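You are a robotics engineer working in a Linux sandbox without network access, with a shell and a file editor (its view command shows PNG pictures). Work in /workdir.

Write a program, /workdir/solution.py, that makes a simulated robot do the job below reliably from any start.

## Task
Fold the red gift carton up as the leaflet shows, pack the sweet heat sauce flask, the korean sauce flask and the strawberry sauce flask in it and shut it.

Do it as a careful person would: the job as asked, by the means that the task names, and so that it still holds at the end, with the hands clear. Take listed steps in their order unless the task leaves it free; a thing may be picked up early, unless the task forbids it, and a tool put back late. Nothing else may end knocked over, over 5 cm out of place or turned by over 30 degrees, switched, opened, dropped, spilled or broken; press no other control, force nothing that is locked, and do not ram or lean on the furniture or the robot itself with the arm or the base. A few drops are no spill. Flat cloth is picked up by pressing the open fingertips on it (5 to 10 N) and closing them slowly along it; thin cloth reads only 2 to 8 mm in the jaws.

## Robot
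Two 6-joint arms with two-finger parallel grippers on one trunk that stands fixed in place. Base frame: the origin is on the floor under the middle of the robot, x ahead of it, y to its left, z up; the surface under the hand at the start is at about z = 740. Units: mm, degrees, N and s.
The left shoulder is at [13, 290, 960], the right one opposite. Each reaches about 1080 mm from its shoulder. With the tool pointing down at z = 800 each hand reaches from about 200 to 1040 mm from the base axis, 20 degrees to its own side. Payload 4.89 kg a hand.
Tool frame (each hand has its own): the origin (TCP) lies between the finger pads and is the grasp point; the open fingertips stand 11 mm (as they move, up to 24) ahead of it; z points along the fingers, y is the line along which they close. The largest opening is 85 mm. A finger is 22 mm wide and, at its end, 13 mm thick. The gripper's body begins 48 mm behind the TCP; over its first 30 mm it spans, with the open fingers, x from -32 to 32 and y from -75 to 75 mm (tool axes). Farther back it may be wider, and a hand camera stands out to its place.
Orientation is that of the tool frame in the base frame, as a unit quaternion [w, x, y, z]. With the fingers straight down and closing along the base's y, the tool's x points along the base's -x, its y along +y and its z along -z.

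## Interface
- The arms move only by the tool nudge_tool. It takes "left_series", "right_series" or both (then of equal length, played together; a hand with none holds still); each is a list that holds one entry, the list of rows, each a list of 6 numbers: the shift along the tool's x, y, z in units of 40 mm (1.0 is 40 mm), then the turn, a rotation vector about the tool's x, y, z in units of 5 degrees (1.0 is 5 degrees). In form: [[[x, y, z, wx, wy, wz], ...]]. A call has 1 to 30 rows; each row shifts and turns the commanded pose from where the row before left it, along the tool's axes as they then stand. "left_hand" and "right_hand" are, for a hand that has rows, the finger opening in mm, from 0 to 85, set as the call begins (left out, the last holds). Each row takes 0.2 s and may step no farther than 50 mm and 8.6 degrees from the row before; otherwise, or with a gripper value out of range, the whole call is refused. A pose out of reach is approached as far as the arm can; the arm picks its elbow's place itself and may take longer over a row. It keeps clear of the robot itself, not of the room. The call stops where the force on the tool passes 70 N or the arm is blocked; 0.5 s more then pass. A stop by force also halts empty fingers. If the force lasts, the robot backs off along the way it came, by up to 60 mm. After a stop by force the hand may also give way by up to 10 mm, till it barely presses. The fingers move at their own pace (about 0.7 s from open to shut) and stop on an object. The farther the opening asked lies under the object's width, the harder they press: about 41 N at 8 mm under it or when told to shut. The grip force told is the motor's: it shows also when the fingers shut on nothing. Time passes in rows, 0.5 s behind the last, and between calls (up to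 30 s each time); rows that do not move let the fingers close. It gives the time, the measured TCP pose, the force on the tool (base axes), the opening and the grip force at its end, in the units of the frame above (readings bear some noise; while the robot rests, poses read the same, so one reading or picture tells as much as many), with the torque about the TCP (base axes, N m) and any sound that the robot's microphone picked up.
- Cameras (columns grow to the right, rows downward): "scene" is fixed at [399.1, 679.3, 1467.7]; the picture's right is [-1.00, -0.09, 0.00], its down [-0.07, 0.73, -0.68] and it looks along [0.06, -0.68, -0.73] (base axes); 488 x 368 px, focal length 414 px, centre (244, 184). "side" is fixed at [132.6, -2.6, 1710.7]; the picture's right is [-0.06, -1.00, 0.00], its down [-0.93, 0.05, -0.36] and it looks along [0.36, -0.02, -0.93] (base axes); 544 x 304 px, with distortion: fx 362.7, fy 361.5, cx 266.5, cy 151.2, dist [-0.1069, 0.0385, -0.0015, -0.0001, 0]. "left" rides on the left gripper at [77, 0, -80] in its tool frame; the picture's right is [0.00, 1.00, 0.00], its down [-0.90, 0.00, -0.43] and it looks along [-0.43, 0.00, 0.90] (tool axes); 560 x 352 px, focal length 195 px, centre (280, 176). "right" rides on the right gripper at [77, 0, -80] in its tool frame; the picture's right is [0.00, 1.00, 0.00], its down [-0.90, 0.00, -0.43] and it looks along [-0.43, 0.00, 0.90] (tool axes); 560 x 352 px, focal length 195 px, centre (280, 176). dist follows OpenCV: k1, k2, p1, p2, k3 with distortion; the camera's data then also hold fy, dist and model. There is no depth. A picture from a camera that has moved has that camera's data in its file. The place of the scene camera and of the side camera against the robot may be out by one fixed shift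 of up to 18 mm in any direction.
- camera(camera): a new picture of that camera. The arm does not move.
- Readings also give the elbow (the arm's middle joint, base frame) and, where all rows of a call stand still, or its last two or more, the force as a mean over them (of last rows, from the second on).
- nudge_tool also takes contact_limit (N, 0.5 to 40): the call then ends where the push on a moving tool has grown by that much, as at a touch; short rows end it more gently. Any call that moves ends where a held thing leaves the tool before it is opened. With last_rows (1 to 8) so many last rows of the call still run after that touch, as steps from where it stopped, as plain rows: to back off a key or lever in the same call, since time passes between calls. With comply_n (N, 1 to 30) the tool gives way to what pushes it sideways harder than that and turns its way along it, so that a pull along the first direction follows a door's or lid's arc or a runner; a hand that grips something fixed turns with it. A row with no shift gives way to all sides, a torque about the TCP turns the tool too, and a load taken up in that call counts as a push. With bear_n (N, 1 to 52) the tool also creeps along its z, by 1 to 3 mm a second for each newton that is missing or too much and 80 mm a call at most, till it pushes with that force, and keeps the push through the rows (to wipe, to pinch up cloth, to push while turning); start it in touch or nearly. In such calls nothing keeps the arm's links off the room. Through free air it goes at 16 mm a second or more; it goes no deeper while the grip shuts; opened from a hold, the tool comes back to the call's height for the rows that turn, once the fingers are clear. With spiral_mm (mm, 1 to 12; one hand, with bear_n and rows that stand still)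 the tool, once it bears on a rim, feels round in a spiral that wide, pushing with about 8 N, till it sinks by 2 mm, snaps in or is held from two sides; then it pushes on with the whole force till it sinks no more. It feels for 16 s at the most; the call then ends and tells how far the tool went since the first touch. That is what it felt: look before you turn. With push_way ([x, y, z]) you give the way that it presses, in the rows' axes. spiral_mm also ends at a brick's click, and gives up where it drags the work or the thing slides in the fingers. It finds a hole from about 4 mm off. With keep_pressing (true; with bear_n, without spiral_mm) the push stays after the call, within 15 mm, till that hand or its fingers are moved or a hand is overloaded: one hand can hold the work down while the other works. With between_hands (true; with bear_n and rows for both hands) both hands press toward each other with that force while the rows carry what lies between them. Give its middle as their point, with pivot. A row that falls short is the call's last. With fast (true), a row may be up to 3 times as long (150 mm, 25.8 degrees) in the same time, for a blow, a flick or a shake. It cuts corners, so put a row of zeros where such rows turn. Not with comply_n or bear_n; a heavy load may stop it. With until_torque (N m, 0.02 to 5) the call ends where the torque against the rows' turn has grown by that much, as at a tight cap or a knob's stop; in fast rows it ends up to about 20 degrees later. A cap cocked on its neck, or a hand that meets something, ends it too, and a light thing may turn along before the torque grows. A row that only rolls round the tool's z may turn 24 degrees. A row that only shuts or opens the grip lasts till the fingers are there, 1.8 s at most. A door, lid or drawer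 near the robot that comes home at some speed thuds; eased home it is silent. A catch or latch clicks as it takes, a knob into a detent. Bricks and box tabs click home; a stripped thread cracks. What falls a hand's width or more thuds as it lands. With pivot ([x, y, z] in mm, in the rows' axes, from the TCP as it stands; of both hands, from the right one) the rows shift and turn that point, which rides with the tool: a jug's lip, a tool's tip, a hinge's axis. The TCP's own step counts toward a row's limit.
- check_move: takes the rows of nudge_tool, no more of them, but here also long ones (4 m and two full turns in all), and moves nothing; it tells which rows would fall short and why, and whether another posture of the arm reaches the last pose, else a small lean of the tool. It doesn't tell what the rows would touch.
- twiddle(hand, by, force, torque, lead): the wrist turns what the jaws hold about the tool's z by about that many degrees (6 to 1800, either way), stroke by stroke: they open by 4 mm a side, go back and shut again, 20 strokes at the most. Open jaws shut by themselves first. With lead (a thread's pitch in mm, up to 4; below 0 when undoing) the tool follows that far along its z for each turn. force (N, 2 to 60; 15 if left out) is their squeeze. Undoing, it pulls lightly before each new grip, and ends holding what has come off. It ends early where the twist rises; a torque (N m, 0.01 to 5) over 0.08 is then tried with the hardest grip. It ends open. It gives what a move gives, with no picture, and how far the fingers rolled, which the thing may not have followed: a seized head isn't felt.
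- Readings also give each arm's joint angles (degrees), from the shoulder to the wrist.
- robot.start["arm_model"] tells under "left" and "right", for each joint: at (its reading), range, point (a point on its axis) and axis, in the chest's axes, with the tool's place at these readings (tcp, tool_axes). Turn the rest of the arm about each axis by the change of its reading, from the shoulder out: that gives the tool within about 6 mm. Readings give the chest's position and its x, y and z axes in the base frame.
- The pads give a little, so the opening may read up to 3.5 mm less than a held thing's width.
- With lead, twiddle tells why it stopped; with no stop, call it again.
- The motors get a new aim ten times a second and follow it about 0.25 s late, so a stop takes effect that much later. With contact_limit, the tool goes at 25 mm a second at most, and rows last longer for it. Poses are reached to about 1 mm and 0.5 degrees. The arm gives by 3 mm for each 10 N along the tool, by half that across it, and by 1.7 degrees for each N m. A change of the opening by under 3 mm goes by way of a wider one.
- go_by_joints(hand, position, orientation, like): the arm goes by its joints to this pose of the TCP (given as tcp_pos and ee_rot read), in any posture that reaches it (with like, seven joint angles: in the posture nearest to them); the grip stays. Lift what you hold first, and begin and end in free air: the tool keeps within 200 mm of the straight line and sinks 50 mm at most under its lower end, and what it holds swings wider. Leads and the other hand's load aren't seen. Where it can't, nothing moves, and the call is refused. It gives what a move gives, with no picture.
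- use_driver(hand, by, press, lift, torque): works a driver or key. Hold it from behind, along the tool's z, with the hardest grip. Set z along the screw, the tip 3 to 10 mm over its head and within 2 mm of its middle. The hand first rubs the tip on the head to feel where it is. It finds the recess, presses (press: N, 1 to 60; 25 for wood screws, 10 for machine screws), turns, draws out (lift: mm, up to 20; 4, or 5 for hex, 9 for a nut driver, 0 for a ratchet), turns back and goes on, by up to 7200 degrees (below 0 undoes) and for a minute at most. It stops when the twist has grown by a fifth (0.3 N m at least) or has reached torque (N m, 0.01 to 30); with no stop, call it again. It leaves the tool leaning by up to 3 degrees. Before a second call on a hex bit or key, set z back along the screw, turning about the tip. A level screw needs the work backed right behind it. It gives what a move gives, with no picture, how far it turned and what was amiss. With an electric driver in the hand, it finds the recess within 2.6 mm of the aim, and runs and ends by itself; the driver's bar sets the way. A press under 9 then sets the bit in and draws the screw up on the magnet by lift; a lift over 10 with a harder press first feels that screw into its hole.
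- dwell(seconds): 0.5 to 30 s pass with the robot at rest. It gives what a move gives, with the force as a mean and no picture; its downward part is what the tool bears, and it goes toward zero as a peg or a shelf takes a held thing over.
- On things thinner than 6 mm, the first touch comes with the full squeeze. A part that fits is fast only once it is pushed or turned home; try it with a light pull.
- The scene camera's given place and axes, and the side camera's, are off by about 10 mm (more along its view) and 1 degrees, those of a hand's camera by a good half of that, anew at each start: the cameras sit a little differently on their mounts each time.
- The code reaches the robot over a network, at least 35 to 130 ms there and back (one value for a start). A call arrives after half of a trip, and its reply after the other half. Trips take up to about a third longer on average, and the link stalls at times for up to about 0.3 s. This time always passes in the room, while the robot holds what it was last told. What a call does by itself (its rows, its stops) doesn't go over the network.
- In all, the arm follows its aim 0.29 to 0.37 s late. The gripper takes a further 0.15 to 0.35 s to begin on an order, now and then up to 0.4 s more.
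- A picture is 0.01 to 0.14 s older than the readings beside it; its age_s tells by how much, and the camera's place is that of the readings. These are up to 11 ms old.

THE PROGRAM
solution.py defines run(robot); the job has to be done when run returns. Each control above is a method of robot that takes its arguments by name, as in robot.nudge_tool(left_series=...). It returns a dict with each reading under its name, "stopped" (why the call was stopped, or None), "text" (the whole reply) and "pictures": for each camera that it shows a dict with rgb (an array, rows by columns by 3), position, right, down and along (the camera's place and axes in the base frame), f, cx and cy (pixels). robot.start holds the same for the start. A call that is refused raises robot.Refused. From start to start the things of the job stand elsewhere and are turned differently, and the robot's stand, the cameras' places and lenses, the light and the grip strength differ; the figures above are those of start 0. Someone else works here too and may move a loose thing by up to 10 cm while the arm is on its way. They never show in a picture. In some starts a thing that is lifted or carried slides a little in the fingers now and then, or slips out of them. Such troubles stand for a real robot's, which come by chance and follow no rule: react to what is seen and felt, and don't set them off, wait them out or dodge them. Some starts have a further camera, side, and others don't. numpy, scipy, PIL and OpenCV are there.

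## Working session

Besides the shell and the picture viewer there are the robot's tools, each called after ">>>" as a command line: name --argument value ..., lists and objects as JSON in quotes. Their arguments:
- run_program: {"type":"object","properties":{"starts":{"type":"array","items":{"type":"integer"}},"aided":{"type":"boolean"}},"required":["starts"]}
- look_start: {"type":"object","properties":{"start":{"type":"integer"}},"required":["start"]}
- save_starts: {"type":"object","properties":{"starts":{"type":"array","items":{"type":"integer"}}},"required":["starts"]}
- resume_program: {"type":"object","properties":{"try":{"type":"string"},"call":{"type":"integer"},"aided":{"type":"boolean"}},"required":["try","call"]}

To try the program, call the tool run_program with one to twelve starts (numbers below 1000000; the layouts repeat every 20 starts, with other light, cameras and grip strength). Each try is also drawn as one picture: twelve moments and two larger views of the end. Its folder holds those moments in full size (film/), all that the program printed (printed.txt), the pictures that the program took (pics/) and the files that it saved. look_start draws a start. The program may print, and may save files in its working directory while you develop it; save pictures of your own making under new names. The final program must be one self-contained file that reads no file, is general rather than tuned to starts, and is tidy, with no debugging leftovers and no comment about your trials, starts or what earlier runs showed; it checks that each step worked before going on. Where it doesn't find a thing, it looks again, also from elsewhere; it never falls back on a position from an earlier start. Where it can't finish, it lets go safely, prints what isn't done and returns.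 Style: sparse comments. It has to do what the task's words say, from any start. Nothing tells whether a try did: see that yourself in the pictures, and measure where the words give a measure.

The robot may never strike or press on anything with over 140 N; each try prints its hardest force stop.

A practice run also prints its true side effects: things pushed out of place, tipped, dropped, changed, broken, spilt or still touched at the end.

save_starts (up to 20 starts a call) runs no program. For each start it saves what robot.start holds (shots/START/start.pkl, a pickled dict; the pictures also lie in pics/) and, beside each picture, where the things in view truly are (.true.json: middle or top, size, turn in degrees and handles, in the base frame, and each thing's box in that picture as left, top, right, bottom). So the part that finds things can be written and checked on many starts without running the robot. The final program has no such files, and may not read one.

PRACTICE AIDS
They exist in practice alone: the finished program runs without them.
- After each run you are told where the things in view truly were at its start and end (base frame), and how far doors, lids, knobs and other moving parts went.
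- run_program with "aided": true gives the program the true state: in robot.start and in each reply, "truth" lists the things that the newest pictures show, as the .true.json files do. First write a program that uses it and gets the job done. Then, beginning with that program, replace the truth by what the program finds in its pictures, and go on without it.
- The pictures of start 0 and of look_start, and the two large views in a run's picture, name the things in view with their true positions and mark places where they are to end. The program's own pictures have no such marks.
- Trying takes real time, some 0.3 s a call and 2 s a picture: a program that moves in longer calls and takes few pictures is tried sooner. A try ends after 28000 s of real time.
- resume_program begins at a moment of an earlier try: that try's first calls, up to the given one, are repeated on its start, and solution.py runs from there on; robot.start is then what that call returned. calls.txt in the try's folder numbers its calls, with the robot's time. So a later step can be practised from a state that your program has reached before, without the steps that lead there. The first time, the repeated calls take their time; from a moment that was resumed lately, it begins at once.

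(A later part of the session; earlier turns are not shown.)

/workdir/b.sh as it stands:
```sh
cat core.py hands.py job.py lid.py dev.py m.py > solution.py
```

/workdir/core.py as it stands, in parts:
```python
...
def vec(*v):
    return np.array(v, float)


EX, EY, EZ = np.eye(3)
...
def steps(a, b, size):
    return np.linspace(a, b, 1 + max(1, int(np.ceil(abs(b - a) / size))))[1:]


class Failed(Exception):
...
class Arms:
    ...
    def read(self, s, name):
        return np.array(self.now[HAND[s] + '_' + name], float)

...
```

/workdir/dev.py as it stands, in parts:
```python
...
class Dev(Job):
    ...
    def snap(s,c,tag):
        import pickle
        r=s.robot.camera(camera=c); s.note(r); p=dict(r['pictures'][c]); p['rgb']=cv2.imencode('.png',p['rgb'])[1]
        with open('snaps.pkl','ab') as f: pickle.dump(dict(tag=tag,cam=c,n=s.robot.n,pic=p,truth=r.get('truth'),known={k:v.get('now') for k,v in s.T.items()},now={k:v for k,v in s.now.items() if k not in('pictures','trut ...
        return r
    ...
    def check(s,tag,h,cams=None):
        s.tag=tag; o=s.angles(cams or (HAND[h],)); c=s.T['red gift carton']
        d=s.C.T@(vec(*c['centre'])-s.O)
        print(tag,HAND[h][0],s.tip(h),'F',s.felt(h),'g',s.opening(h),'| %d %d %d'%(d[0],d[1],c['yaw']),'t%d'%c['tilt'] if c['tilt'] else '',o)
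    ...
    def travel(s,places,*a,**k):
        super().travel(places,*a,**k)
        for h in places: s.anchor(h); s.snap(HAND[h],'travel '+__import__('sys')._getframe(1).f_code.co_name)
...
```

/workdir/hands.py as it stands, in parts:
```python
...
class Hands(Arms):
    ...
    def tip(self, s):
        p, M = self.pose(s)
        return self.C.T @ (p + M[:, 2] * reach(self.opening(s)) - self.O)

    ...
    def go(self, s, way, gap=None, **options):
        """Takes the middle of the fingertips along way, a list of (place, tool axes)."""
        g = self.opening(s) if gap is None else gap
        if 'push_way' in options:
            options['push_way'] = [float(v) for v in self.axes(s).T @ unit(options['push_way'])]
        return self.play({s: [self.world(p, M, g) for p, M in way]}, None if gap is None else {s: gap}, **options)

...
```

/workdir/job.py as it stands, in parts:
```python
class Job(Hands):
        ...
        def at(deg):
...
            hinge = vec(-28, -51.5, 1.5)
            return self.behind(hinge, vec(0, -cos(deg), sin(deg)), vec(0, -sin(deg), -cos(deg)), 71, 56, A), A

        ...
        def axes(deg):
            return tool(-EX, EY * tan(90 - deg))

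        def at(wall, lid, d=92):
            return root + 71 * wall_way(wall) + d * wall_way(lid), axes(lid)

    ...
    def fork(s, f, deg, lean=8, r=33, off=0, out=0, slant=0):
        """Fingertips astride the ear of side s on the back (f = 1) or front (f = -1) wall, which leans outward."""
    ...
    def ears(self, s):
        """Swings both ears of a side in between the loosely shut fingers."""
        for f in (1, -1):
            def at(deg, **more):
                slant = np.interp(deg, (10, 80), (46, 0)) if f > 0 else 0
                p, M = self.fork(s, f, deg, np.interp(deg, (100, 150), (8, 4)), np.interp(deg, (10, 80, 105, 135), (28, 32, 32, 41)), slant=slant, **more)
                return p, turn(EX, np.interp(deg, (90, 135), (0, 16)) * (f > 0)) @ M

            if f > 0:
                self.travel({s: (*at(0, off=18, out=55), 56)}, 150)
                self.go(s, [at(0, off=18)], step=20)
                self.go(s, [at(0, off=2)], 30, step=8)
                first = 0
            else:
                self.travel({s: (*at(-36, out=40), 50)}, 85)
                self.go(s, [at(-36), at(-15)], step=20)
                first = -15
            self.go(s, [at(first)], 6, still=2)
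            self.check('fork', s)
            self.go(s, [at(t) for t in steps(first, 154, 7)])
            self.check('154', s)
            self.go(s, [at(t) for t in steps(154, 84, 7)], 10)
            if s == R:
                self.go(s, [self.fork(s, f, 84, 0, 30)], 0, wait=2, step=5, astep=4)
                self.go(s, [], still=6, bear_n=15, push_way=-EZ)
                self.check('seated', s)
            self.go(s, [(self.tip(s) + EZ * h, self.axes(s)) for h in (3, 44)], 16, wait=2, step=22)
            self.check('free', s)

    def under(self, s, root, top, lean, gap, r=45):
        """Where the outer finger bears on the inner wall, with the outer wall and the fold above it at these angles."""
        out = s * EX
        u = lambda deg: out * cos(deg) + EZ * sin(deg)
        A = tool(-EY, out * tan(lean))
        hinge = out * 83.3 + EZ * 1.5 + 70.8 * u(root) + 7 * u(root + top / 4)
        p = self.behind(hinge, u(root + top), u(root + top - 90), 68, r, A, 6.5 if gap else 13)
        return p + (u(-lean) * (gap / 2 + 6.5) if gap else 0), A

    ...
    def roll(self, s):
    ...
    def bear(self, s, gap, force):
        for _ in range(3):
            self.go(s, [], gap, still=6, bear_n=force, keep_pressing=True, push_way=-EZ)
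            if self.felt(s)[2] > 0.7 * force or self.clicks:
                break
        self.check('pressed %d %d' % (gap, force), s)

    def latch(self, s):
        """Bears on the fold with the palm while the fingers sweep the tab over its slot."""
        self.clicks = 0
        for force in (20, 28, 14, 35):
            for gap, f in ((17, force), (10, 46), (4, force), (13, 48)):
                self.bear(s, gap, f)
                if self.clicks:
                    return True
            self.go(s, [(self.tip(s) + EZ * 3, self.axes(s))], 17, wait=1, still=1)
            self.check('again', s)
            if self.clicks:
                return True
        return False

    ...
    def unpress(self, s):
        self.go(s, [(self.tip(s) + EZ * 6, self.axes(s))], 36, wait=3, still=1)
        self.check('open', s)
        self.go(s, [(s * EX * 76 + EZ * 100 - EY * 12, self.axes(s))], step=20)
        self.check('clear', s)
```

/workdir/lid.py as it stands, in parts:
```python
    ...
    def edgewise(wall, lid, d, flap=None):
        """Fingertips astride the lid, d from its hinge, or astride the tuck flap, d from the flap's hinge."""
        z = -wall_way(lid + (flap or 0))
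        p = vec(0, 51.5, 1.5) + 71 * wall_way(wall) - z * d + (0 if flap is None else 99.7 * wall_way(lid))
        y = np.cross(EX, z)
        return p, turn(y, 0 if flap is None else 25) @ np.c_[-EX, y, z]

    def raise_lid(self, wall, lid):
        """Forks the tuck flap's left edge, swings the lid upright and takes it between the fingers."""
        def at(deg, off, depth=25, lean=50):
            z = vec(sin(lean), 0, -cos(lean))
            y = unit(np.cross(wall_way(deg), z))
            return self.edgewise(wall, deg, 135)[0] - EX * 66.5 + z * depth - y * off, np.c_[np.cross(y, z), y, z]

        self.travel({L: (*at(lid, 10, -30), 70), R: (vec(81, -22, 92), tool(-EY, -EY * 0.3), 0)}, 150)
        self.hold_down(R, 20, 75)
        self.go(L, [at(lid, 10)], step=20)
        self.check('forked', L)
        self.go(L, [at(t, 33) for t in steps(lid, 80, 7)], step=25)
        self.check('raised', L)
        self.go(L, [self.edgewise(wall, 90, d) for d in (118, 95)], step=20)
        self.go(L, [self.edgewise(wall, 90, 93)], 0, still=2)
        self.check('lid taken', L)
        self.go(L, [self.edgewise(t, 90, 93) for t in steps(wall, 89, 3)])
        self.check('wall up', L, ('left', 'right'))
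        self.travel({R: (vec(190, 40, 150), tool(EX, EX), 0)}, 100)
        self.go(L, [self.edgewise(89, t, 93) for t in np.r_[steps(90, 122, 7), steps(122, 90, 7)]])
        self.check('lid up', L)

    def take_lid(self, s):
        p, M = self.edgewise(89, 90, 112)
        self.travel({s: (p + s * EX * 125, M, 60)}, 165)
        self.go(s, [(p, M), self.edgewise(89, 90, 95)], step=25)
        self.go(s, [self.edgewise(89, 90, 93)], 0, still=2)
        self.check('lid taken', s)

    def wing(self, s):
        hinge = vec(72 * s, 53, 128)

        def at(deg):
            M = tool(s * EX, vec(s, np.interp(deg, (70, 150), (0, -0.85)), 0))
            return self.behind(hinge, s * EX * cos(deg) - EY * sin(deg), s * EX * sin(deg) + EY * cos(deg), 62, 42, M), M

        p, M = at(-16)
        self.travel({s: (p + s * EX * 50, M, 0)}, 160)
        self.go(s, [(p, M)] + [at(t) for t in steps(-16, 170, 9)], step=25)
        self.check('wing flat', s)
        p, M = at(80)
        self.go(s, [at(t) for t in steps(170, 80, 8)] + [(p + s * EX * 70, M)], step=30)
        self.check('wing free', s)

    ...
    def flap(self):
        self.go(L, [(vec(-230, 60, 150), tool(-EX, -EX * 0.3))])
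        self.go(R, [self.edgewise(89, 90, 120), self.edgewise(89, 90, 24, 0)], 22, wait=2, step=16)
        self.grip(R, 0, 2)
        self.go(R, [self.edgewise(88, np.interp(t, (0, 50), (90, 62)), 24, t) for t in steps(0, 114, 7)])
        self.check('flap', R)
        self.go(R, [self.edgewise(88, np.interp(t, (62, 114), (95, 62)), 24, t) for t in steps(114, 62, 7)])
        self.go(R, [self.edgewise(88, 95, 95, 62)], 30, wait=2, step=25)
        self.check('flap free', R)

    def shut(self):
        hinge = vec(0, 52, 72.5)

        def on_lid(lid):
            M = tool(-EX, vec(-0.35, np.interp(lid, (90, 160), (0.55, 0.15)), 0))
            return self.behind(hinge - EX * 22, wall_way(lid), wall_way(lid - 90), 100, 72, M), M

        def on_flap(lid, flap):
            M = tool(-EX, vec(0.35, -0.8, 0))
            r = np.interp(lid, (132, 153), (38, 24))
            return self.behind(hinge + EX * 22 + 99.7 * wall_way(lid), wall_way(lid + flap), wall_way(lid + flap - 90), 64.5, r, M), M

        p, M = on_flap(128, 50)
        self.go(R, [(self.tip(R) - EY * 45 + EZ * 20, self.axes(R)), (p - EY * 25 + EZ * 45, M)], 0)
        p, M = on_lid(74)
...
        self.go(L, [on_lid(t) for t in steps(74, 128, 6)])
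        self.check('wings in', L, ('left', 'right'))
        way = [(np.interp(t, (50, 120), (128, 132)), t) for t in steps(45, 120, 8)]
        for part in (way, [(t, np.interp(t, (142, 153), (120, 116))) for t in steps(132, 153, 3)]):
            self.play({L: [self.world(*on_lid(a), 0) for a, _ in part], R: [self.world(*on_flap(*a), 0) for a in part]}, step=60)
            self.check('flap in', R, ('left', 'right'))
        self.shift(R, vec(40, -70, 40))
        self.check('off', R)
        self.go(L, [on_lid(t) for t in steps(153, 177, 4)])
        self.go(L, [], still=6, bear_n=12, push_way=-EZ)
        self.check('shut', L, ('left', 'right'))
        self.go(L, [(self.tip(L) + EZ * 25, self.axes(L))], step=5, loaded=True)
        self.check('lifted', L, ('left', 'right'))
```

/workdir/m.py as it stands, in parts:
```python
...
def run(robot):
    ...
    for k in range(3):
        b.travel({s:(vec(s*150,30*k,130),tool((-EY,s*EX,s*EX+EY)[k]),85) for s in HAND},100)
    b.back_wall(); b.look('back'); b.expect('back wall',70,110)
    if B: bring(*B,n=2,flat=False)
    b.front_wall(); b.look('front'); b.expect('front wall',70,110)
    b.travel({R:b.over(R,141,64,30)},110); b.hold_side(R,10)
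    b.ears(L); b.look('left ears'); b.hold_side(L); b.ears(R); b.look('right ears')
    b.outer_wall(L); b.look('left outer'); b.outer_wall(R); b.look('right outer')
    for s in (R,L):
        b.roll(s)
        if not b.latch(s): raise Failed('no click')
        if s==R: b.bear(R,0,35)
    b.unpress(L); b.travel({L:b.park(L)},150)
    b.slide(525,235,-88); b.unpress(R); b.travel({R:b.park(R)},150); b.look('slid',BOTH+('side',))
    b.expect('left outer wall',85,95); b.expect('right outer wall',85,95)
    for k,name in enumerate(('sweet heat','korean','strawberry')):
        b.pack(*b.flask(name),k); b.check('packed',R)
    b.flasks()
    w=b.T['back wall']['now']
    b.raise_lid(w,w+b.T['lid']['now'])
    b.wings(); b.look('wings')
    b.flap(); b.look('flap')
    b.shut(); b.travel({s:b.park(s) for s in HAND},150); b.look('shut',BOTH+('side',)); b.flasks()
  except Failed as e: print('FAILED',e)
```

```bash
cd /workdir
python3 - <<'E'
s=open('job.py').read()
s=s.replace("""            self.go(s, [at(t) for t in steps(154, 84, 7)], 10)
            if s == R:
                self.go(s, [self.fork(s, f, 84, 0, 30)], 0, wait=2, step=5, astep=4)
                self.go(s, [], still=6, bear_n=15, push_way=-EZ)
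                self.check('seated', s)
            self.go(s, [(self.tip(s) + EZ * h, self.axes(s)) for h in (3, 44)], 16, wait=2, step=22)
""","""            self.go(s, [at(t) for t in steps(154, 86, 7)] + [at(86, out=20), at(86, out=42)], 10)
""")
s=s.replace("    def under(self",'''    def seat(self, f):
        """Stands the back or front wall upright by its left ear, so that its ears lie low under the side's fold."""
        self.travel({L: (*self.fork(L, f, 80, 12, 30, out=42), 30)}, 85)
        self.go(L, [self.fork(L, f, 80, 12, 30)], step=20)
        self.go(L, [self.fork(L, f, 88, 12, 30)], 0, still=2)
        self.check('ear', L)
        self.go(L, [self.fork(L, f, 88, lean, 30) for lean in steps(12, -14, 1.6)], contact_limit=10)
        self.check('seated', L)

    def leave(self, s, gap, up=45):
        self.go(s, [(self.tip(s) + EZ * h, self.axes(s)) for h in (3, up)], gap, wait=3, step=22)
        self.check('left', s)

    def under(self''')
open('job.py','w').write(s)
s=open('lid.py').read()
s=s.replace("edgewise(89,","edgewise(87,").replace("edgewise(88,","edgewise(87,").replace("steps(wall, 89, 3)","steps(wall, 87, 3)").replace("p + s * EX * 125, M, 60","p + s * EX * 125, M, 76")
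s=s.replace("vec(72 * s, 53, 128)","vec(72 * s, 55, 128)").replace("vec(0, 52, 72.5)","vec(0, 54, 72.5)")
open('lid.py','w').write(s)
s=open('m.py').read()
a=s.index("    for s in (R,L):"); b=s.index("    b.unpress(L)")
s=s[:a]+'''    b.roll(R); b.bear(R,17,12)
    b.seat(-1); b.leave(L,26); b.seat(1)
    if not b.latch(R,2):
        b.leave(L,26); b.seat(-1)
        if not b.latch(R,3): raise Failed('no click')
    b.bear(R,0,35); b.leave(L,26)
    b.roll(L)
    if not b.latch(L,4): raise Failed('no click')
'''+s[b:]
s=s.replace("w=b.T['back wall']['now']","w=max(83,b.T['back wall']['now'])")
open('m.py','w').write(s)
s=open('job.py').read()
s=s.replace("def latch(self, s):","def latch(self, s, rounds):").replace("for force in (20, 28, 14, 35):","for force in (20, 28, 14, 35)[:rounds]:")
open('job.py','w').write(s)
s=open('dev.py').read()
s=s.replace("cv2.imencode('.png',p['rgb'])[1]","cv2.imencode('.jpg',p['rgb'],[cv2.IMWRITE_JPEG_QUALITY,98,cv2.IMWRITE_JPEG_SAMPLING_FACTOR,cv2.IMWRITE_JPEG_SAMPLING_FACTOR_444])[1]")
open('dev.py','w').write(s)
E
./b.sh; (python3 mock.py 1 > /tmp/a.txt 2>&1 & python3 mock.py 13 > /tmp/b.txt 2>&1; wait); cat /tmp/a.txt /tmp/b.txt; sed -n '/def wing(/,$p' lid.py
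```

```text
start 1
    373 roll                   arms -1 knuck-knuck@61,0,57
    376 bear                   arms 11 knuck-knuck@79,11,46
    379 seat.travel.travel     arms 9 knuck-knuck@-34,0,28
    422 roll                   arms 31 knuck-knuck@-62,0,57
  end 595 s 248 calls 183 pictures []
start 13
    377 roll                   arms -1 knuck-knuck@62,0,57
    379 bear                   arms 11 knuck-knuck@79,11,46
    383 seat.travel.travel     arms 9 knuck-knuck@-34,0,28
    425 roll                   arms 31 knuck-knuck@-62,0,57
  end 595 s 245 calls 183 pictures []
    def wing(self, s):
        hinge = vec(72 * s, 55, 128)

        def at(deg):
            M = tool(s * EX, vec(s, np.interp(deg, (70, 150), (0, -0.85)), 0))
            return self.behind(hinge, s * EX * cos(deg) - EY * sin(deg), s * EX * sin(deg) + EY * cos(deg), 62, 42, M), M

        p, M = at(-16)
        self.travel({s: (p + s * EX * 50, M, 0)}, 160)
        self.go(s, [(p, M)] + [at(t) for t in steps(-16, 170, 9)], step=25)
        self.check('wing flat', s)
        p, M = at(80)
        self.go(s, [at(t) for t in steps(170, 80, 8)] + [(p + s * EX * 70, M)], step=30)
        self.check('wing free', s)

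    def wings(self):
        self.wing(R)
        p, M = self.edgewise(87, 90, 112)
        self.go(L, [(p, M), (p - EX * 250, M)], 40, wait=3)
        self.check('let go', L)
        self.take_lid(R)
        self.wing(L)

    def flap(self):
        self.go(L, [(vec(-230, 60, 150), tool(-EX, -EX * 0.3))])
        self.go(R, [self.edgewise(87, 90, 120), self.edgewise(87, 90, 24, 0)], 22, wait=2, step=16)
        self.grip(R, 0, 2)
        self.go(R, [self.edgewise(87, np.interp(t, (0, 50), (90, 62)), 24, t) for t in steps(0, 114, 7)])
        self.check('flap', R)
        self.go(R, [self.edgewise(87, np.interp(t, (62, 114), (95, 62)), 24, t) for t in steps(114, 62, 7)])
        self.go(R, [self.edgewise(87, 95, 95, 62)], 30, wait=2, step=25)
        self.check('flap free', R)

    def shut(self):
        hinge = vec(0, 54, 72.5)

        def on_lid(lid):
            M = tool(-EX, vec(-0.35, np.interp(lid, (90, 160), (0.55, 0.15)), 0))
            return self.behind(hinge - EX * 22, wall_way(lid), wall_way(lid - 90), 100, 72, M), M

        def on_flap(lid, flap):
            M = tool(-EX, vec(0.35, -0.8, 0))
            r = np.interp(lid, (132, 153), (38, 24))
            return self.behind(hinge + EX * 22 + 99.7 * wall_way(lid), wall_way(lid + flap), wall_way(lid + flap - 90), 64.5, r, M), M

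        p, M = on_flap(128, 50)
        self.go(R, [(self.tip(R) - EY * 45 + EZ * 20, self.axes(R)), (p - EY * 25 + EZ * 45, M)], 0)
        p, M = on_lid(74)
        self.go(L, [(vec(-140, 115, 160), M), (p + EY * 10, M)])
        self.go(L, [on_lid(t) for t in steps(74, 128, 6)])
        self.check('wings in', L, ('left', 'right'))
        way = [(np.interp(t, (50, 120), (128, 132)), t) for t in steps(45, 120, 8)]
        for part in (way, [(t, np.interp(t, (142, 153), (120, 116))) for t in steps(132, 153, 3)]):
            self.play({L: [self.world(*on_lid(a), 0) for a, _ in part], R: [self.world(*on_flap(*a), 0) for a in part]}, step=60)
            self.check('flap in', R, ('left', 'right'))
        self.shift(R, vec(40, -70, 40))
        self.check('off', R)
        self.go(L, [on_lid(t) for t in steps(153, 177, 4)])
        self.go(L, [], still=6, bear_n=12, push_way=-EZ)
        self.check('shut', L, ('left', 'right'))
        self.go(L, [(self.tip(L) + EZ * 25, self.axes(L))], step=5, loaded=True)
        self.check('lifted', L, ('left', 'right'))
```

```bash
cd /workdir && ls && wc -l core.py hands.py job.py lid.py dev.py m.py && ls runs | tail -20
```

```text
b.sh
core.py
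dev.py
dry.py
e1.py
e10.py
e11.py
e12.py
e2.py
e3.py
e4.py
e5.py
e6.py
e7.py
e8.py
e9.py
feas.py
hands.py
job.py
job_old.py
kin.py
last.sh
lay.py
lib.py
lib0.py
lid.py
log.txt
logs.sh
m.py
mock.py
mont.py
ortho.py
pics
runs
shots
solution.py
start0
tr.py
v
  142 core.py
  124 hands.py
  255 job.py
  117 lid.py
   77 dev.py
   42 m.py
  757 total
033_start20
033_start40
033_start60
034_start0
035_start0
036_start0
037_start0
038_start0
039_start21
039_start27
039_start33
039_start38
040_start21
040_start27
040_start33
040_start38
041_start21
041_start27
041_start33
041_start38
```

```bash
cd /workdir && cat core.py hands.py
```

```text
import re

import numpy as np
import cv2
from scipy.spatial.transform import Rotation as Rot

TABLE = 740.0
HAND = {-1: 'left', 1: 'right'}
L, R = -1, 1


def vec(*v):
    return np.array(v, float)


EX, EY, EZ = np.eye(3)


def unit(v):
    v = np.asarray(v, float)
    return v / np.linalg.norm(v)


def turn(axis, deg):
    return Rot.from_rotvec(unit(axis) * np.radians(deg)).as_matrix()


def cos(deg):
    return np.cos(np.radians(deg))


def sin(deg):
    return np.sin(np.radians(deg))


def tan(deg):
    return np.tan(np.radians(deg))


def tool(xdir, lean=(0, 0, 0)):
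    """Tool axes, fingers down; lean is how far the body stands off the tips per unit of height."""
    z = -unit(EZ + np.asarray(lean, float))
    x = unit(xdir - z * (z @ xdir))
    return np.c_[x, np.cross(z, x), z]


def reach(gap):
    """How far the fingertips stand ahead of the TCP."""
    return np.sqrt(57.5 ** 2 - (gap / 2 - 5.7) ** 2) - 33.1


def steps(a, b, size):
    return np.linspace(a, b, 1 + max(1, int(np.ceil(abs(b - a) / size))))[1:]


class Failed(Exception):
    pass


class Arms:
    def __init__(self, robot):
        self.robot = robot
        self.now = dict(robot.start)
        self.gap = {s: 85.0 for s in HAND}
        self.pressing = set()
        self.clicks = 0

    def read(self, s, name):
        return np.array(self.now[HAND[s] + '_' + name], float)

    def pose(self, s):
        w, x, y, z = self.read(s, 'ee_rot')
        return self.read(s, 'tcp_pos'), Rot.from_quat([x, y, z, w]).as_matrix()

    def force(self, s):
        return self.read(s, 'mean force' if HAND[s] + '_mean force' in self.now else 'force')

    def take(self, reply):
        self.now = {k: v for k, v in self.now.items() if 'mean force' not in k}
        self.now.update(reply)
        self.clicks += 'click' in reply['text']
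        return reply

    def aim(self, s):
        """The pose that the arm is told to hold: the measured one, less what it gives under load."""
        p, M = self.pose(s)
        return p - M @ (M.T @ self.force(s) * vec(.15, .15, .3)), M

    @staticmethod
    def split(p0, M0, way, step, astep):
        out = []
        for p1, M1 in way:
            w = Rot.from_matrix(M0.T @ M1).as_rotvec()
            n = int(max(1, np.ceil(np.linalg.norm(p1 - p0) / step), np.ceil(np.degrees(np.linalg.norm(w)) / astep)))
            out += [(p0 + (p1 - p0) * i / n, M0 @ Rot.from_rotvec(w * i / n).as_matrix()) for i in range(1, n + 1)]
            p0, M0 = p1, M1
        return out

    @staticmethod
    def rows(p0, M0, poses):
        out = []
        for p, M in poses:
            w = np.degrees(Rot.from_matrix(M0.T @ M).as_rotvec())
            out.append([float(v) for v in np.r_[M0.T @ (p - p0) / 40, w / 5]])
            p0, M0 = p, M
        return out

    def play(self, ways, gaps=None, step=42, astep=7.5, wait=0, still=0, loaded=False, **options):
        """Takes each hand of ways through its TCP poses, with rows at rest before (wait) and after (still)."""
        loaded = loaded or 'bear_n' in options
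        at = {s: self.pose(s) if loaded else self.aim(s) for s in ways}
        poses = {s: [at[s]] * wait + self.split(*at[s], ways[s] or [at[s]], step, astep) for s in ways}
        n = max(map(len, poses.values())) + still
        poses = {s: (poses[s] + poses[s][-1:] * n)[:n] for s in ways}
        self.gap.update(gaps or {})
        done = calls = 0
        while done < n:
            size = int(np.ceil((n - done) / np.ceil((n - done) / 24)))
            args = dict(options)
            for s in ways:
                origin = at[s] if loaded else self.aim(s)
                part = poses[s][done:done + size]
                args[HAND[s] + '_series'] = [self.rows(*origin, self.split(*origin, part[:1], 49, 8.5) + part[1:])]
                at[s] = part[-1]
                if not calls and s in (gaps or {}):
                    args[HAND[s] + '_hand'] = float(gaps[s])
            series = [v[0] for k, v in args.items() if k.endswith('_series')]
            for rows in series:
                rows += [[0.0] * 6] * (max(map(len, series)) - len(rows))
            reply = self.take(self.robot.nudge_tool(**args))
            calls += 1
            if 'out of reach' in reply['text']:
                raise Failed('a hand cannot reach its place')
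            if 'left the tool' in (reply['stopped'] or '') and calls < 12:
                row = re.search(r'row (\d+)', reply['stopped'])
                done += min(size - 1, max(0, int(row.group(1)) - 2)) if row else 0
                at = {s: self.pose(s) for s in ways}
            elif reply['stopped']:
                break
            else:
                done += size
        return reply


def wall_way(deg):
    return vec(0, cos(deg), sin(deg))


class Hands(Arms):
    """Works in the carton's frame: origin under the middle of the floor, x to the right, y toward the lid."""
    O, C = np.zeros(3), np.eye(3)

    def show(self, *a):
        pass

    anchor = show

    def world(self, tip, M, gap):
        return self.O + self.C @ (tip - M[:, 2] * reach(gap)), self.C @ M

    def axes(self, s):
        return self.C.T @ self.pose(s)[1]

    def opening(self, s):
        return float(self.read(s, 'finger_gap'))

    def tip(self, s):
        p, M = self.pose(s)
        return self.C.T @ (p + M[:, 2] * reach(self.opening(s)) - self.O)

    def felt(self, s):
        return self.C.T @ self.force(s)

    def go(self, s, way, gap=None, **options):
        """Takes the middle of the fingertips along way, a list of (place, tool axes)."""
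        g = self.opening(s) if gap is None else gap
        if 'push_way' in options:
            options['push_way'] = [float(v) for v in self.axes(s).T @ unit(options['push_way'])]
        return self.play({s: [self.world(p, M, g) for p, M in way]}, None if gap is None else {s: gap}, **options)

    def shift(self, s, d, **options):
        return self.go(s, [(self.tip(s) + d, self.axes(s))], **options)

    def grip(self, s, gap, rows=3):
        self.play({s: []}, {s: gap}, still=rows)
        return self.opening(s)

    def route(self, s, tip, M, gap, height):
        """TCP poses up to height, over to the place and down to it; the wrist rolls by way of its middle."""
        def parts(A):
            lean = Rot.align_vectors([A[:, 2]], [-EZ])[0]
            x = lean.inv().apply(A[:, 0])
            least = 50 if s == R else -10
            return np.r_[lean.as_rotvec(), (np.degrees(np.arctan2(x[1], x[0])) - least) % 360 + least]
        (p0, M0), (p1, M1) = self.pose(s), self.world(tip, M, gap)
        a, b = (np.r_[p[:2], max(p[2], TABLE + height + 20)] for p in (p0, p1))
        u, v = parts(M0), parts(M1)
        n = max(np.linalg.norm(b - a) / 44, np.hypot(v[3] - u[3], np.degrees(np.linalg.norm(v[:3] - u[:3]))) / 7, 1)
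        way = [(a, M0)] if a[2] > p0[2] + 1 else []
        for t in steps(0, 1, 1 / n):
            w = u + (v - u) * t
            way.append((a + (b - a) * t, Rot.from_rotvec(w[:3]).as_matrix() @ tool(vec(cos(w[3]), sin(w[3]), 0))))
        return way + ([(p1, M1)] if b[2] > p1[2] + 1 else [])

    def travel(self, places, height=110, late=None):
        """Takes each hand of places, {hand: (tips, axes, opening)}, there through free air."""
        for s in self.pressing & set(places):
            self.lift(s)
        ways = {s: self.route(s, *place, height) for s, place in places.items()}
        if late:
            ways[late] = [self.pose(late)] * 5 + ways[late]
        if self.play(ways, {s: place[2] for s, place in places.items()}, step=46, astep=8)['stopped']:
            raise Failed('a hand met something on its way')

    def hold_down(self, s, force=40, level=3):
        tip, M = self.tip(s), self.axes(s)
        tip[2] = level + 1 + 11 * abs(M[2, 0])
        for _ in range(3):
            self.go(s, [(tip, M)])
            if not self.go(s, [], still=10, bear_n=force, keep_pressing=True, push_way=-EZ)['stopped'] and self.felt(s)[2] > force / 3:
                self.pressing.add(s)
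                return
            force *= 0.85
        raise Failed('a hand cannot hold the carton down')

    def lift(self, s):
        self.pressing.discard(s)
        self.go(s, [(self.tip(s) + EZ * 14, self.axes(s))], self.gap[s] and self.gap[s] + 5, loaded=True)

    @staticmethod
    def behind(hinge, u, n, length, r, M, half=13):
        """The middle of a fingertip that bears, r from its hinge, on a panel that runs along u and faces n."""
        corners = np.array([M @ vec(x, y, 0) for x in (-11, 11) for y in (-half, half)])
        depth = corners @ n
        w = np.exp((depth.min() - depth) / 2)
        corner = w @ corners / w.sum()
        up = -M[:, 2]
        clear = max(0, -(length - r) * (up @ n) / (up @ u)) if up @ u > 0.3 else 0
        return hinge + u * (r - corner @ u) + n * (1.5 + clear - depth.min())

    def raise_edge(self, s, edge, out, lengths, M, half):
        """Presses the shut fingers on a flat panel's cut end and swings it up by friction."""
        push = 13
        start = edge + out * (half + 6)
        way = lambda deg: out * cos(deg) + EZ * sin(deg)
        parts = (0, 0.6, 1.3, 2, 3, 4, 5.5, 7, 9, 11, 13, 15, 17, 20), np.arange(20, 45, 3), np.arange(44, 60, 3)
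        for _ in range(3):
            self.go(s, [(start + EZ * 4, M)])
            self.go(s, [(start - EZ * 6, M)], contact_limit=3, step=1.5)
            for _ in range(5):
                self.go(s, [], still=4, bear_n=push, push_way=-out)
                if self.felt(s) @ out > 4:
                    break
            self.show('edge', s)
            for part, length in zip(parts, lengths):
                p, A = self.tip(s) - length * way(part[0]), self.axes(s)
                along = way((part[0] + part[-1]) / 2)
                self.go(s, [(p + length * way(t), A) for t in part[1:]], wait=3 * (part[0] == 0), bear_n=push, push_way=-along)
                self.check('rise %d' % part[-1], s)
                slipped = part[0] == 0 and self.felt(s) @ along < 4
                if slipped:
                    break
            self.go(s, [(self.tip(s) + out * 6 + EZ * 4, M), (start + out * 8 + EZ * self.tip(s)[2], M)])
            if not slipped:
                return
        raise Failed('an edge does not come up')
```

```bash
cd /workdir && cat job.py
```

```text
class Job(Hands):
    def drag(self, x, y, yaw, flat=True):
        """Slides the blank by pressing on it with both hands, at spots that suit both arms."""
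        O, yaw0 = self.O, np.degrees(np.arctan2(self.C[1, 0], self.C[0, 0]))
        frame = lambda t: (O + (vec(x, y, TABLE) - O) * t, turn(EZ, yaw0 + (yaw - yaw0) * t))

        def strain(pair):
            worst = 0
            for origin, C in map(frame, (0, 0.5, 1)):
                at = {s: origin + C @ p for s, p in pair.items()}
                far = [np.hypot(at[s][0] - 60, at[s][1] + 420 * s) for s in HAND]
                worst = max(worst, 400 - min(far), max(far) - 840, 220 - at[L][1] + at[R][1])
            return worst

        spots = [vec(s * u, v, 0) for u, v in ((138, 0), (100, -85), (100, 85), (50, 170), (0, -90), (0, 0)) for s in HAND]
        spots = min(({L: p, R: q} for p in spots for q in spots), key=strain) if flat else {s: s * EX * 138 for s in HAND}
        M = tool(-EX)
        self.travel({s: (spots[s] + EZ * 15, self.C.T @ M, 0) for s in HAND})
        self.play({s: [self.world(spots[s] + EZ * 4.5, self.C.T @ M, 0)] for s in HAND})
        self.play({s: [] for s in HAND}, still=5, bear_n=15)
        held = {s: self.C.T @ (self.pose(s)[0] - O) for s in HAND}
        far = max(np.linalg.norm(frame(1)[0] + frame(1)[1] @ held[s] - self.pose(s)[0]) for s in HAND)
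        way = [frame(t) for t in steps(0, 1, 5 / far)]
        self.play({s: [(origin + C @ held[s], self.pose(s)[1]) for origin, C in way] for s in HAND}, loaded=True)
        self.O, self.C = way[-1]
        self.show('dragged', L), self.show('dragged', R)
        self.play({s: [(self.pose(s)[0] + EZ * 40, M)] for s in HAND}, loaded=True)

    @staticmethod
    def over(s, x, gap, lean, y=0):
        return vec(s * x, y, 20), tool(s * EX, s * EX * tan(lean)), gap

    def hold_side(self, s, height=130):
        tip, M, gap = self.over(s, 141, 64, 30)
        self.travel({s: (tip, M, min(gap, self.gap[s]))}, height)
        if self.gap[s] < gap:
            self.go(s, [(tip, M)], gap, still=2)
        self.hold_down(s, 45)

    def front_wall(self):
        x = -30
        M = tool(-EY, EY * tan(1))
        self.travel({L: self.over(L, 42, 44, 40, -2)})
        self.travel({R: (vec(x, -139.5, 15), M, 0)}, 90)
        self.hold_down(L, 42)
        self.raise_edge(R, vec(x, -122.5, 0), -EY, (71, 69, 69), M, 11)
        self.hold_side(L, 10)

        def at(deg):
            A = tool(-EY, vec(0.2, -np.interp(deg, (60, 120, 170), (0.2, 0.12, 0.1)), 0))
            hinge = vec(-28, -51.5, 1.5)
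            return self.behind(hinge, vec(0, -cos(deg), sin(deg)), vec(0, -sin(deg), -cos(deg)), 71, 56, A), A

        p, A = at(22)
        self.go(R, [(p - EY * 20 + EZ * 30, A), (p - EY * 20, A)] + [at(t) for t in steps(22, 126, 8)])
        self.check('126', R)
        M = tool(-EY, EX * 0.2)

        def on_edge(deg):
            return vec(-34, -51.5 - 71 * cos(deg), 5.5 + 71 * sin(deg)), M

        self.go(R, [on_edge(t) for t in (133, 138, 143, 148, 153)], step=8)
        self.go(R, [], still=16, bear_n=45, push_way=-EZ)
        self.check('pressed', R)
        self.go(R, [on_edge(t) for t in (150, 143, 138, 133)], step=8)
        self.go(R, [at(t) for t in steps(126, 78, 7)])
        self.shift(R, -EY * 15)
        self.check('free', R)

    def back_wall(self):
        M = tool(-EY, -EY * tan(1))
        self.travel({R: self.over(R, 10, 0, 25, 10), L: (vec(0, 304, 15), M, 0)})
        self.hold_down(R, 45)
        self.raise_edge(L, vec(0, 287, 0), EY, (64.5, 62, 62), M, 11)
        root = vec(0, 51.5, 1.5)

        def axes(deg):
            return tool(-EX, EY * tan(90 - deg))

        def at(wall, lid, d=92):
            return root + 71 * wall_way(wall) + d * wall_way(lid), axes(lid)

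        def sweep(*stations):
            way = []
            for a, b in zip(stations, stations[1:]):
                a, b = vec(*a), vec(*b)
                way += [at(*(a + (b - a) * t)) for t in steps(0, 1, 6 / abs(b - a).max())]
            return way

        M = axes(70)
        self.travel({L: (vec(0, 261.5, 19) - M[:, 2] * 35, M, 50), R: self.over(R, 141, 0, 30)}, 60)
        self.hold_side(R, 10)
        self.check('flap', L)
        self.go(L, [(vec(0, 261.5, 19), M), (vec(0, 235.2, 37.2), M)], step=12)
        self.grip(L, 0)
        self.check('pinch', L)
        def by_flap(chain, flap, r=29):
            return root + 170.7 * wall_way(chain) + r * wall_way(flap), axes(flap)

        self.go(L, [by_flap(t, np.interp(t, (50, 112, 130), (70, 112, 114))) for t in steps(2, 130, 6)])
        self.check('up', L)
        self.go(L, [by_flap(t, np.interp(t, (64, 112, 130), (83, 112, 114))) for t in steps(130, 64, 6)])
        self.check('down', L)
        self.go(L, [by_flap(64, 83, -5)], 26, wait=3, step=12)
        self.check('slid', L)
        self.anchor(L)
        self.go(L, [at(63, 66)], 0, still=3)
        self.check('deep', L)
        self.go(L, sweep((63, 66), (66, 66), (72, 45), (90, 50)))
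        self.check('flipped', L)
        self.go(L, sweep((90, 50), (125, 70), (153, 84)))
        self.check('153', L, ('left', 'right'))
        self.go(L, [], still=16, bear_n=52)
        self.check('pressed', L, ('left', 'right'))
        self.go(L, sweep((160, 84), (135, 66), (85, 50)))
        self.check('back', L)
        p, M = at(85, 56, 182)
        self.go(L, [at(85, 50, 110), (p, M), (p - EX * 100, M)], 40, wait=2, step=30)

    @staticmethod
    def fork(s, f, deg, lean=8, r=33, off=0, out=0, slant=0):
        """Fingertips astride the ear of side s on the back (f = 1) or front (f = -1) wall, which leans outward."""
        up, inward = vec(0, f * sin(lean), cos(lean)), vec(0, -f * cos(lean), sin(lean))
        u, v = (s * EX * cos(a) + inward * sin(a) for a in (deg, max(deg, -15)))
        z = -up * cos(slant) - v * sin(slant)
        x = f * (v * cos(slant) - up * sin(slant))
        h = 43 - 7 * min(slant / 30, 1)
        return vec(80 * s, 51.5 * f, 1.5) + u * r + up * h - inward * off - z * out, np.c_[x, np.cross(z, x), z]

    def ears(self, s):
        """Swings both ears of a side in between the loosely shut fingers."""
        for f in (1, -1):
            def at(deg, **more):
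                slant = np.interp(deg, (10, 80), (46, 0)) if f > 0 else 0
                p, M = self.fork(s, f, deg, np.interp(deg, (100, 150), (8, 4)), np.interp(deg, (10, 80, 105, 135), (28, 32, 32, 41)), slant=slant, **more)
                return p, turn(EX, np.interp(deg, (90, 135), (0, 16)) * (f > 0)) @ M

            if f > 0:
                self.travel({s: (*at(0, off=18, out=55), 56)}, 150)
                self.go(s, [at(0, off=18)], step=20)
                self.go(s, [at(0, off=2)], 30, step=8)
                first = 0
            else:
                self.travel({s: (*at(-36, out=40), 50)}, 85)
                self.go(s, [at(-36), at(-15)], step=20)
                first = -15
            self.go(s, [at(first)], 6, still=2)
            self.check('fork', s)
            self.go(s, [at(t) for t in steps(first, 154, 7)])
            self.check('154', s)
            self.go(s, [at(t) for t in steps(154, 86, 7)] + [at(86, out=20), at(86, out=42)], 10)
            self.check('free', s)

    def seat(self, f):
        """Stands the back or front wall upright by its left ear, so that its ears lie low under the side's fold."""
        self.travel({L: (*self.fork(L, f, 80, 12, 30, out=42), 30)}, 85)
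        self.go(L, [self.fork(L, f, 80, 12, 30)], step=20)
        self.go(L, [self.fork(L, f, 88, 12, 30)], 0, still=2)
        self.check('ear', L)
        self.go(L, [self.fork(L, f, 88, lean, 30) for lean in steps(12, -14, 1.6)], contact_limit=10)
        self.check('seated', L)

    def leave(self, s, gap, up=45):
        self.go(s, [(self.tip(s) + EZ * h, self.axes(s)) for h in (3, up)], gap, wait=3, step=22)
        self.check('left', s)

    def under(self, s, root, top, lean, gap, r=45):
        """Where the outer finger bears on the inner wall, with the outer wall and the fold above it at these angles."""
        out = s * EX
        u = lambda deg: out * cos(deg) + EZ * sin(deg)
        A = tool(-EY, out * tan(lean))
        hinge = out * 83.3 + EZ * 1.5 + 70.8 * u(root) + 7 * u(root + top / 4)
        p = self.behind(hinge, u(root + top), u(root + top - 90), 68, r, A, 6.5 if gap else 13)
        return p + (u(-lean) * (gap / 2 + 6.5) if gap else 0), A

    def swing(self, s, gap, *stations):
        way = []
        for a, b in zip(stations, stations[1:]):
            a, b = vec(*a), vec(*b)
            way += [self.under(s, *(a + (b - a) * t), gap) for t in steps(0, 1, 7 / abs(b - a).max())]
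        self.go(s, way, step=18)
        self.check(str(b), s)

    @staticmethod
    def floor(s):
        return vec(s * 30, 0, 20), tool(-EY, s * EX * 0.25), 0

    def outer_wall(self, s):
        out = s * EX
        M = tool(out, -out * tan(1))
        self.travel({-s: self.floor(-s), s: (out * 246.5 + EZ * 15, M, 28)}, 100 if s == L else 150, -s)
        self.hold_down(-s, 45)
        self.raise_edge(s, out * 229.5, out, (75, 67, 66), M, 11)
        p, A = self.under(s, 0, 22, 35, 0)
        p[2] = max(p[2], 11)
        self.travel({s: (p + out * 25, A, 0)}, 60)
        self.go(s, [(p, A)], step=15)
        self.swing(s, 0, (0, 22, 35), (14, 48, 35), (44, 58, 22), (86, 60, 26), (44, 30, 22))
        self.shift(s, out * 25 + EZ * 10)

    def roll(self, s):
        out = s * EX
        p, A = self.under(s, 40, 26, 22, 66)
        self.travel({s: (p + out * 24, A, 24)}, 150)
        self.go(s, [(p + out * 24, A)], 66, still=1)
        self.swing(s, 66, (40, 27, 22), (40, 26, 22), (55, 56, 22), (86, 68, 26))
        self.swing(s, 66, (86, 68, 26), (90, 92, 20))
        self.go(s, [(out * 63 + EZ * 60, tool(-EY, out * tan(16)))], 48, step=6)
        self.check('narrow', s)
        M = tool(-EY)
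        self.go(s, [(out * 62 + EZ * 36, M)], step=6)
        self.check('down', s)
        for gap in (36, 24, 16):
            self.go(s, [(out * (87 - gap / 2) + EZ * 34, M)], gap, still=1)
        self.check('gap 16', s)
        M = tool(-EY, -EY * tan(25))
        self.go(s, [(out * 79.5 + EZ * 24 + EY * 22, M)], step=6)
        self.check('lean', s)

    def bear(self, s, gap, force):
        for _ in range(3):
            self.go(s, [], gap, still=6, bear_n=force, keep_pressing=True, push_way=-EZ)
            if self.felt(s)[2] > 0.7 * force or self.clicks:
                break
        self.check('pressed %d %d' % (gap, force), s)

    def latch(self, s, rounds):
        """Bears on the fold with the palm while the fingers sweep the tab over its slot."""
        self.clicks = 0
        for force in (20, 28, 14, 35)[:rounds]:
            for gap, f in ((17, force), (10, 46), (4, force), (13, 48)):
                self.bear(s, gap, f)
                if self.clicks:
                    return True
            self.go(s, [(self.tip(s) + EZ * 3, self.axes(s))], 17, wait=1, still=1)
            self.check('again', s)
            if self.clicks:
                return True
        return False

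    def slide(self, x, y, yaw):
        """Slides the box along the table by the wall that the right hand holds."""
        self.pressing.discard(R)
        tip, M = self.tip(R) + EZ * 2, self.axes(R)
        self.go(R, [(tip, M)], still=1)
        self.O, self.C = vec(x, y, TABLE), turn(EZ, yaw)
        self.go(R, [(tip, M)], step=12, astep=2)

    def unpress(self, s):
        self.go(s, [(self.tip(s) + EZ * 6, self.axes(s))], 36, wait=3, still=1)
        self.check('open', s)
        self.go(s, [(s * EX * 76 + EZ * 100 - EY * 12, self.axes(s))], step=20)
        self.check('clear', s)
```

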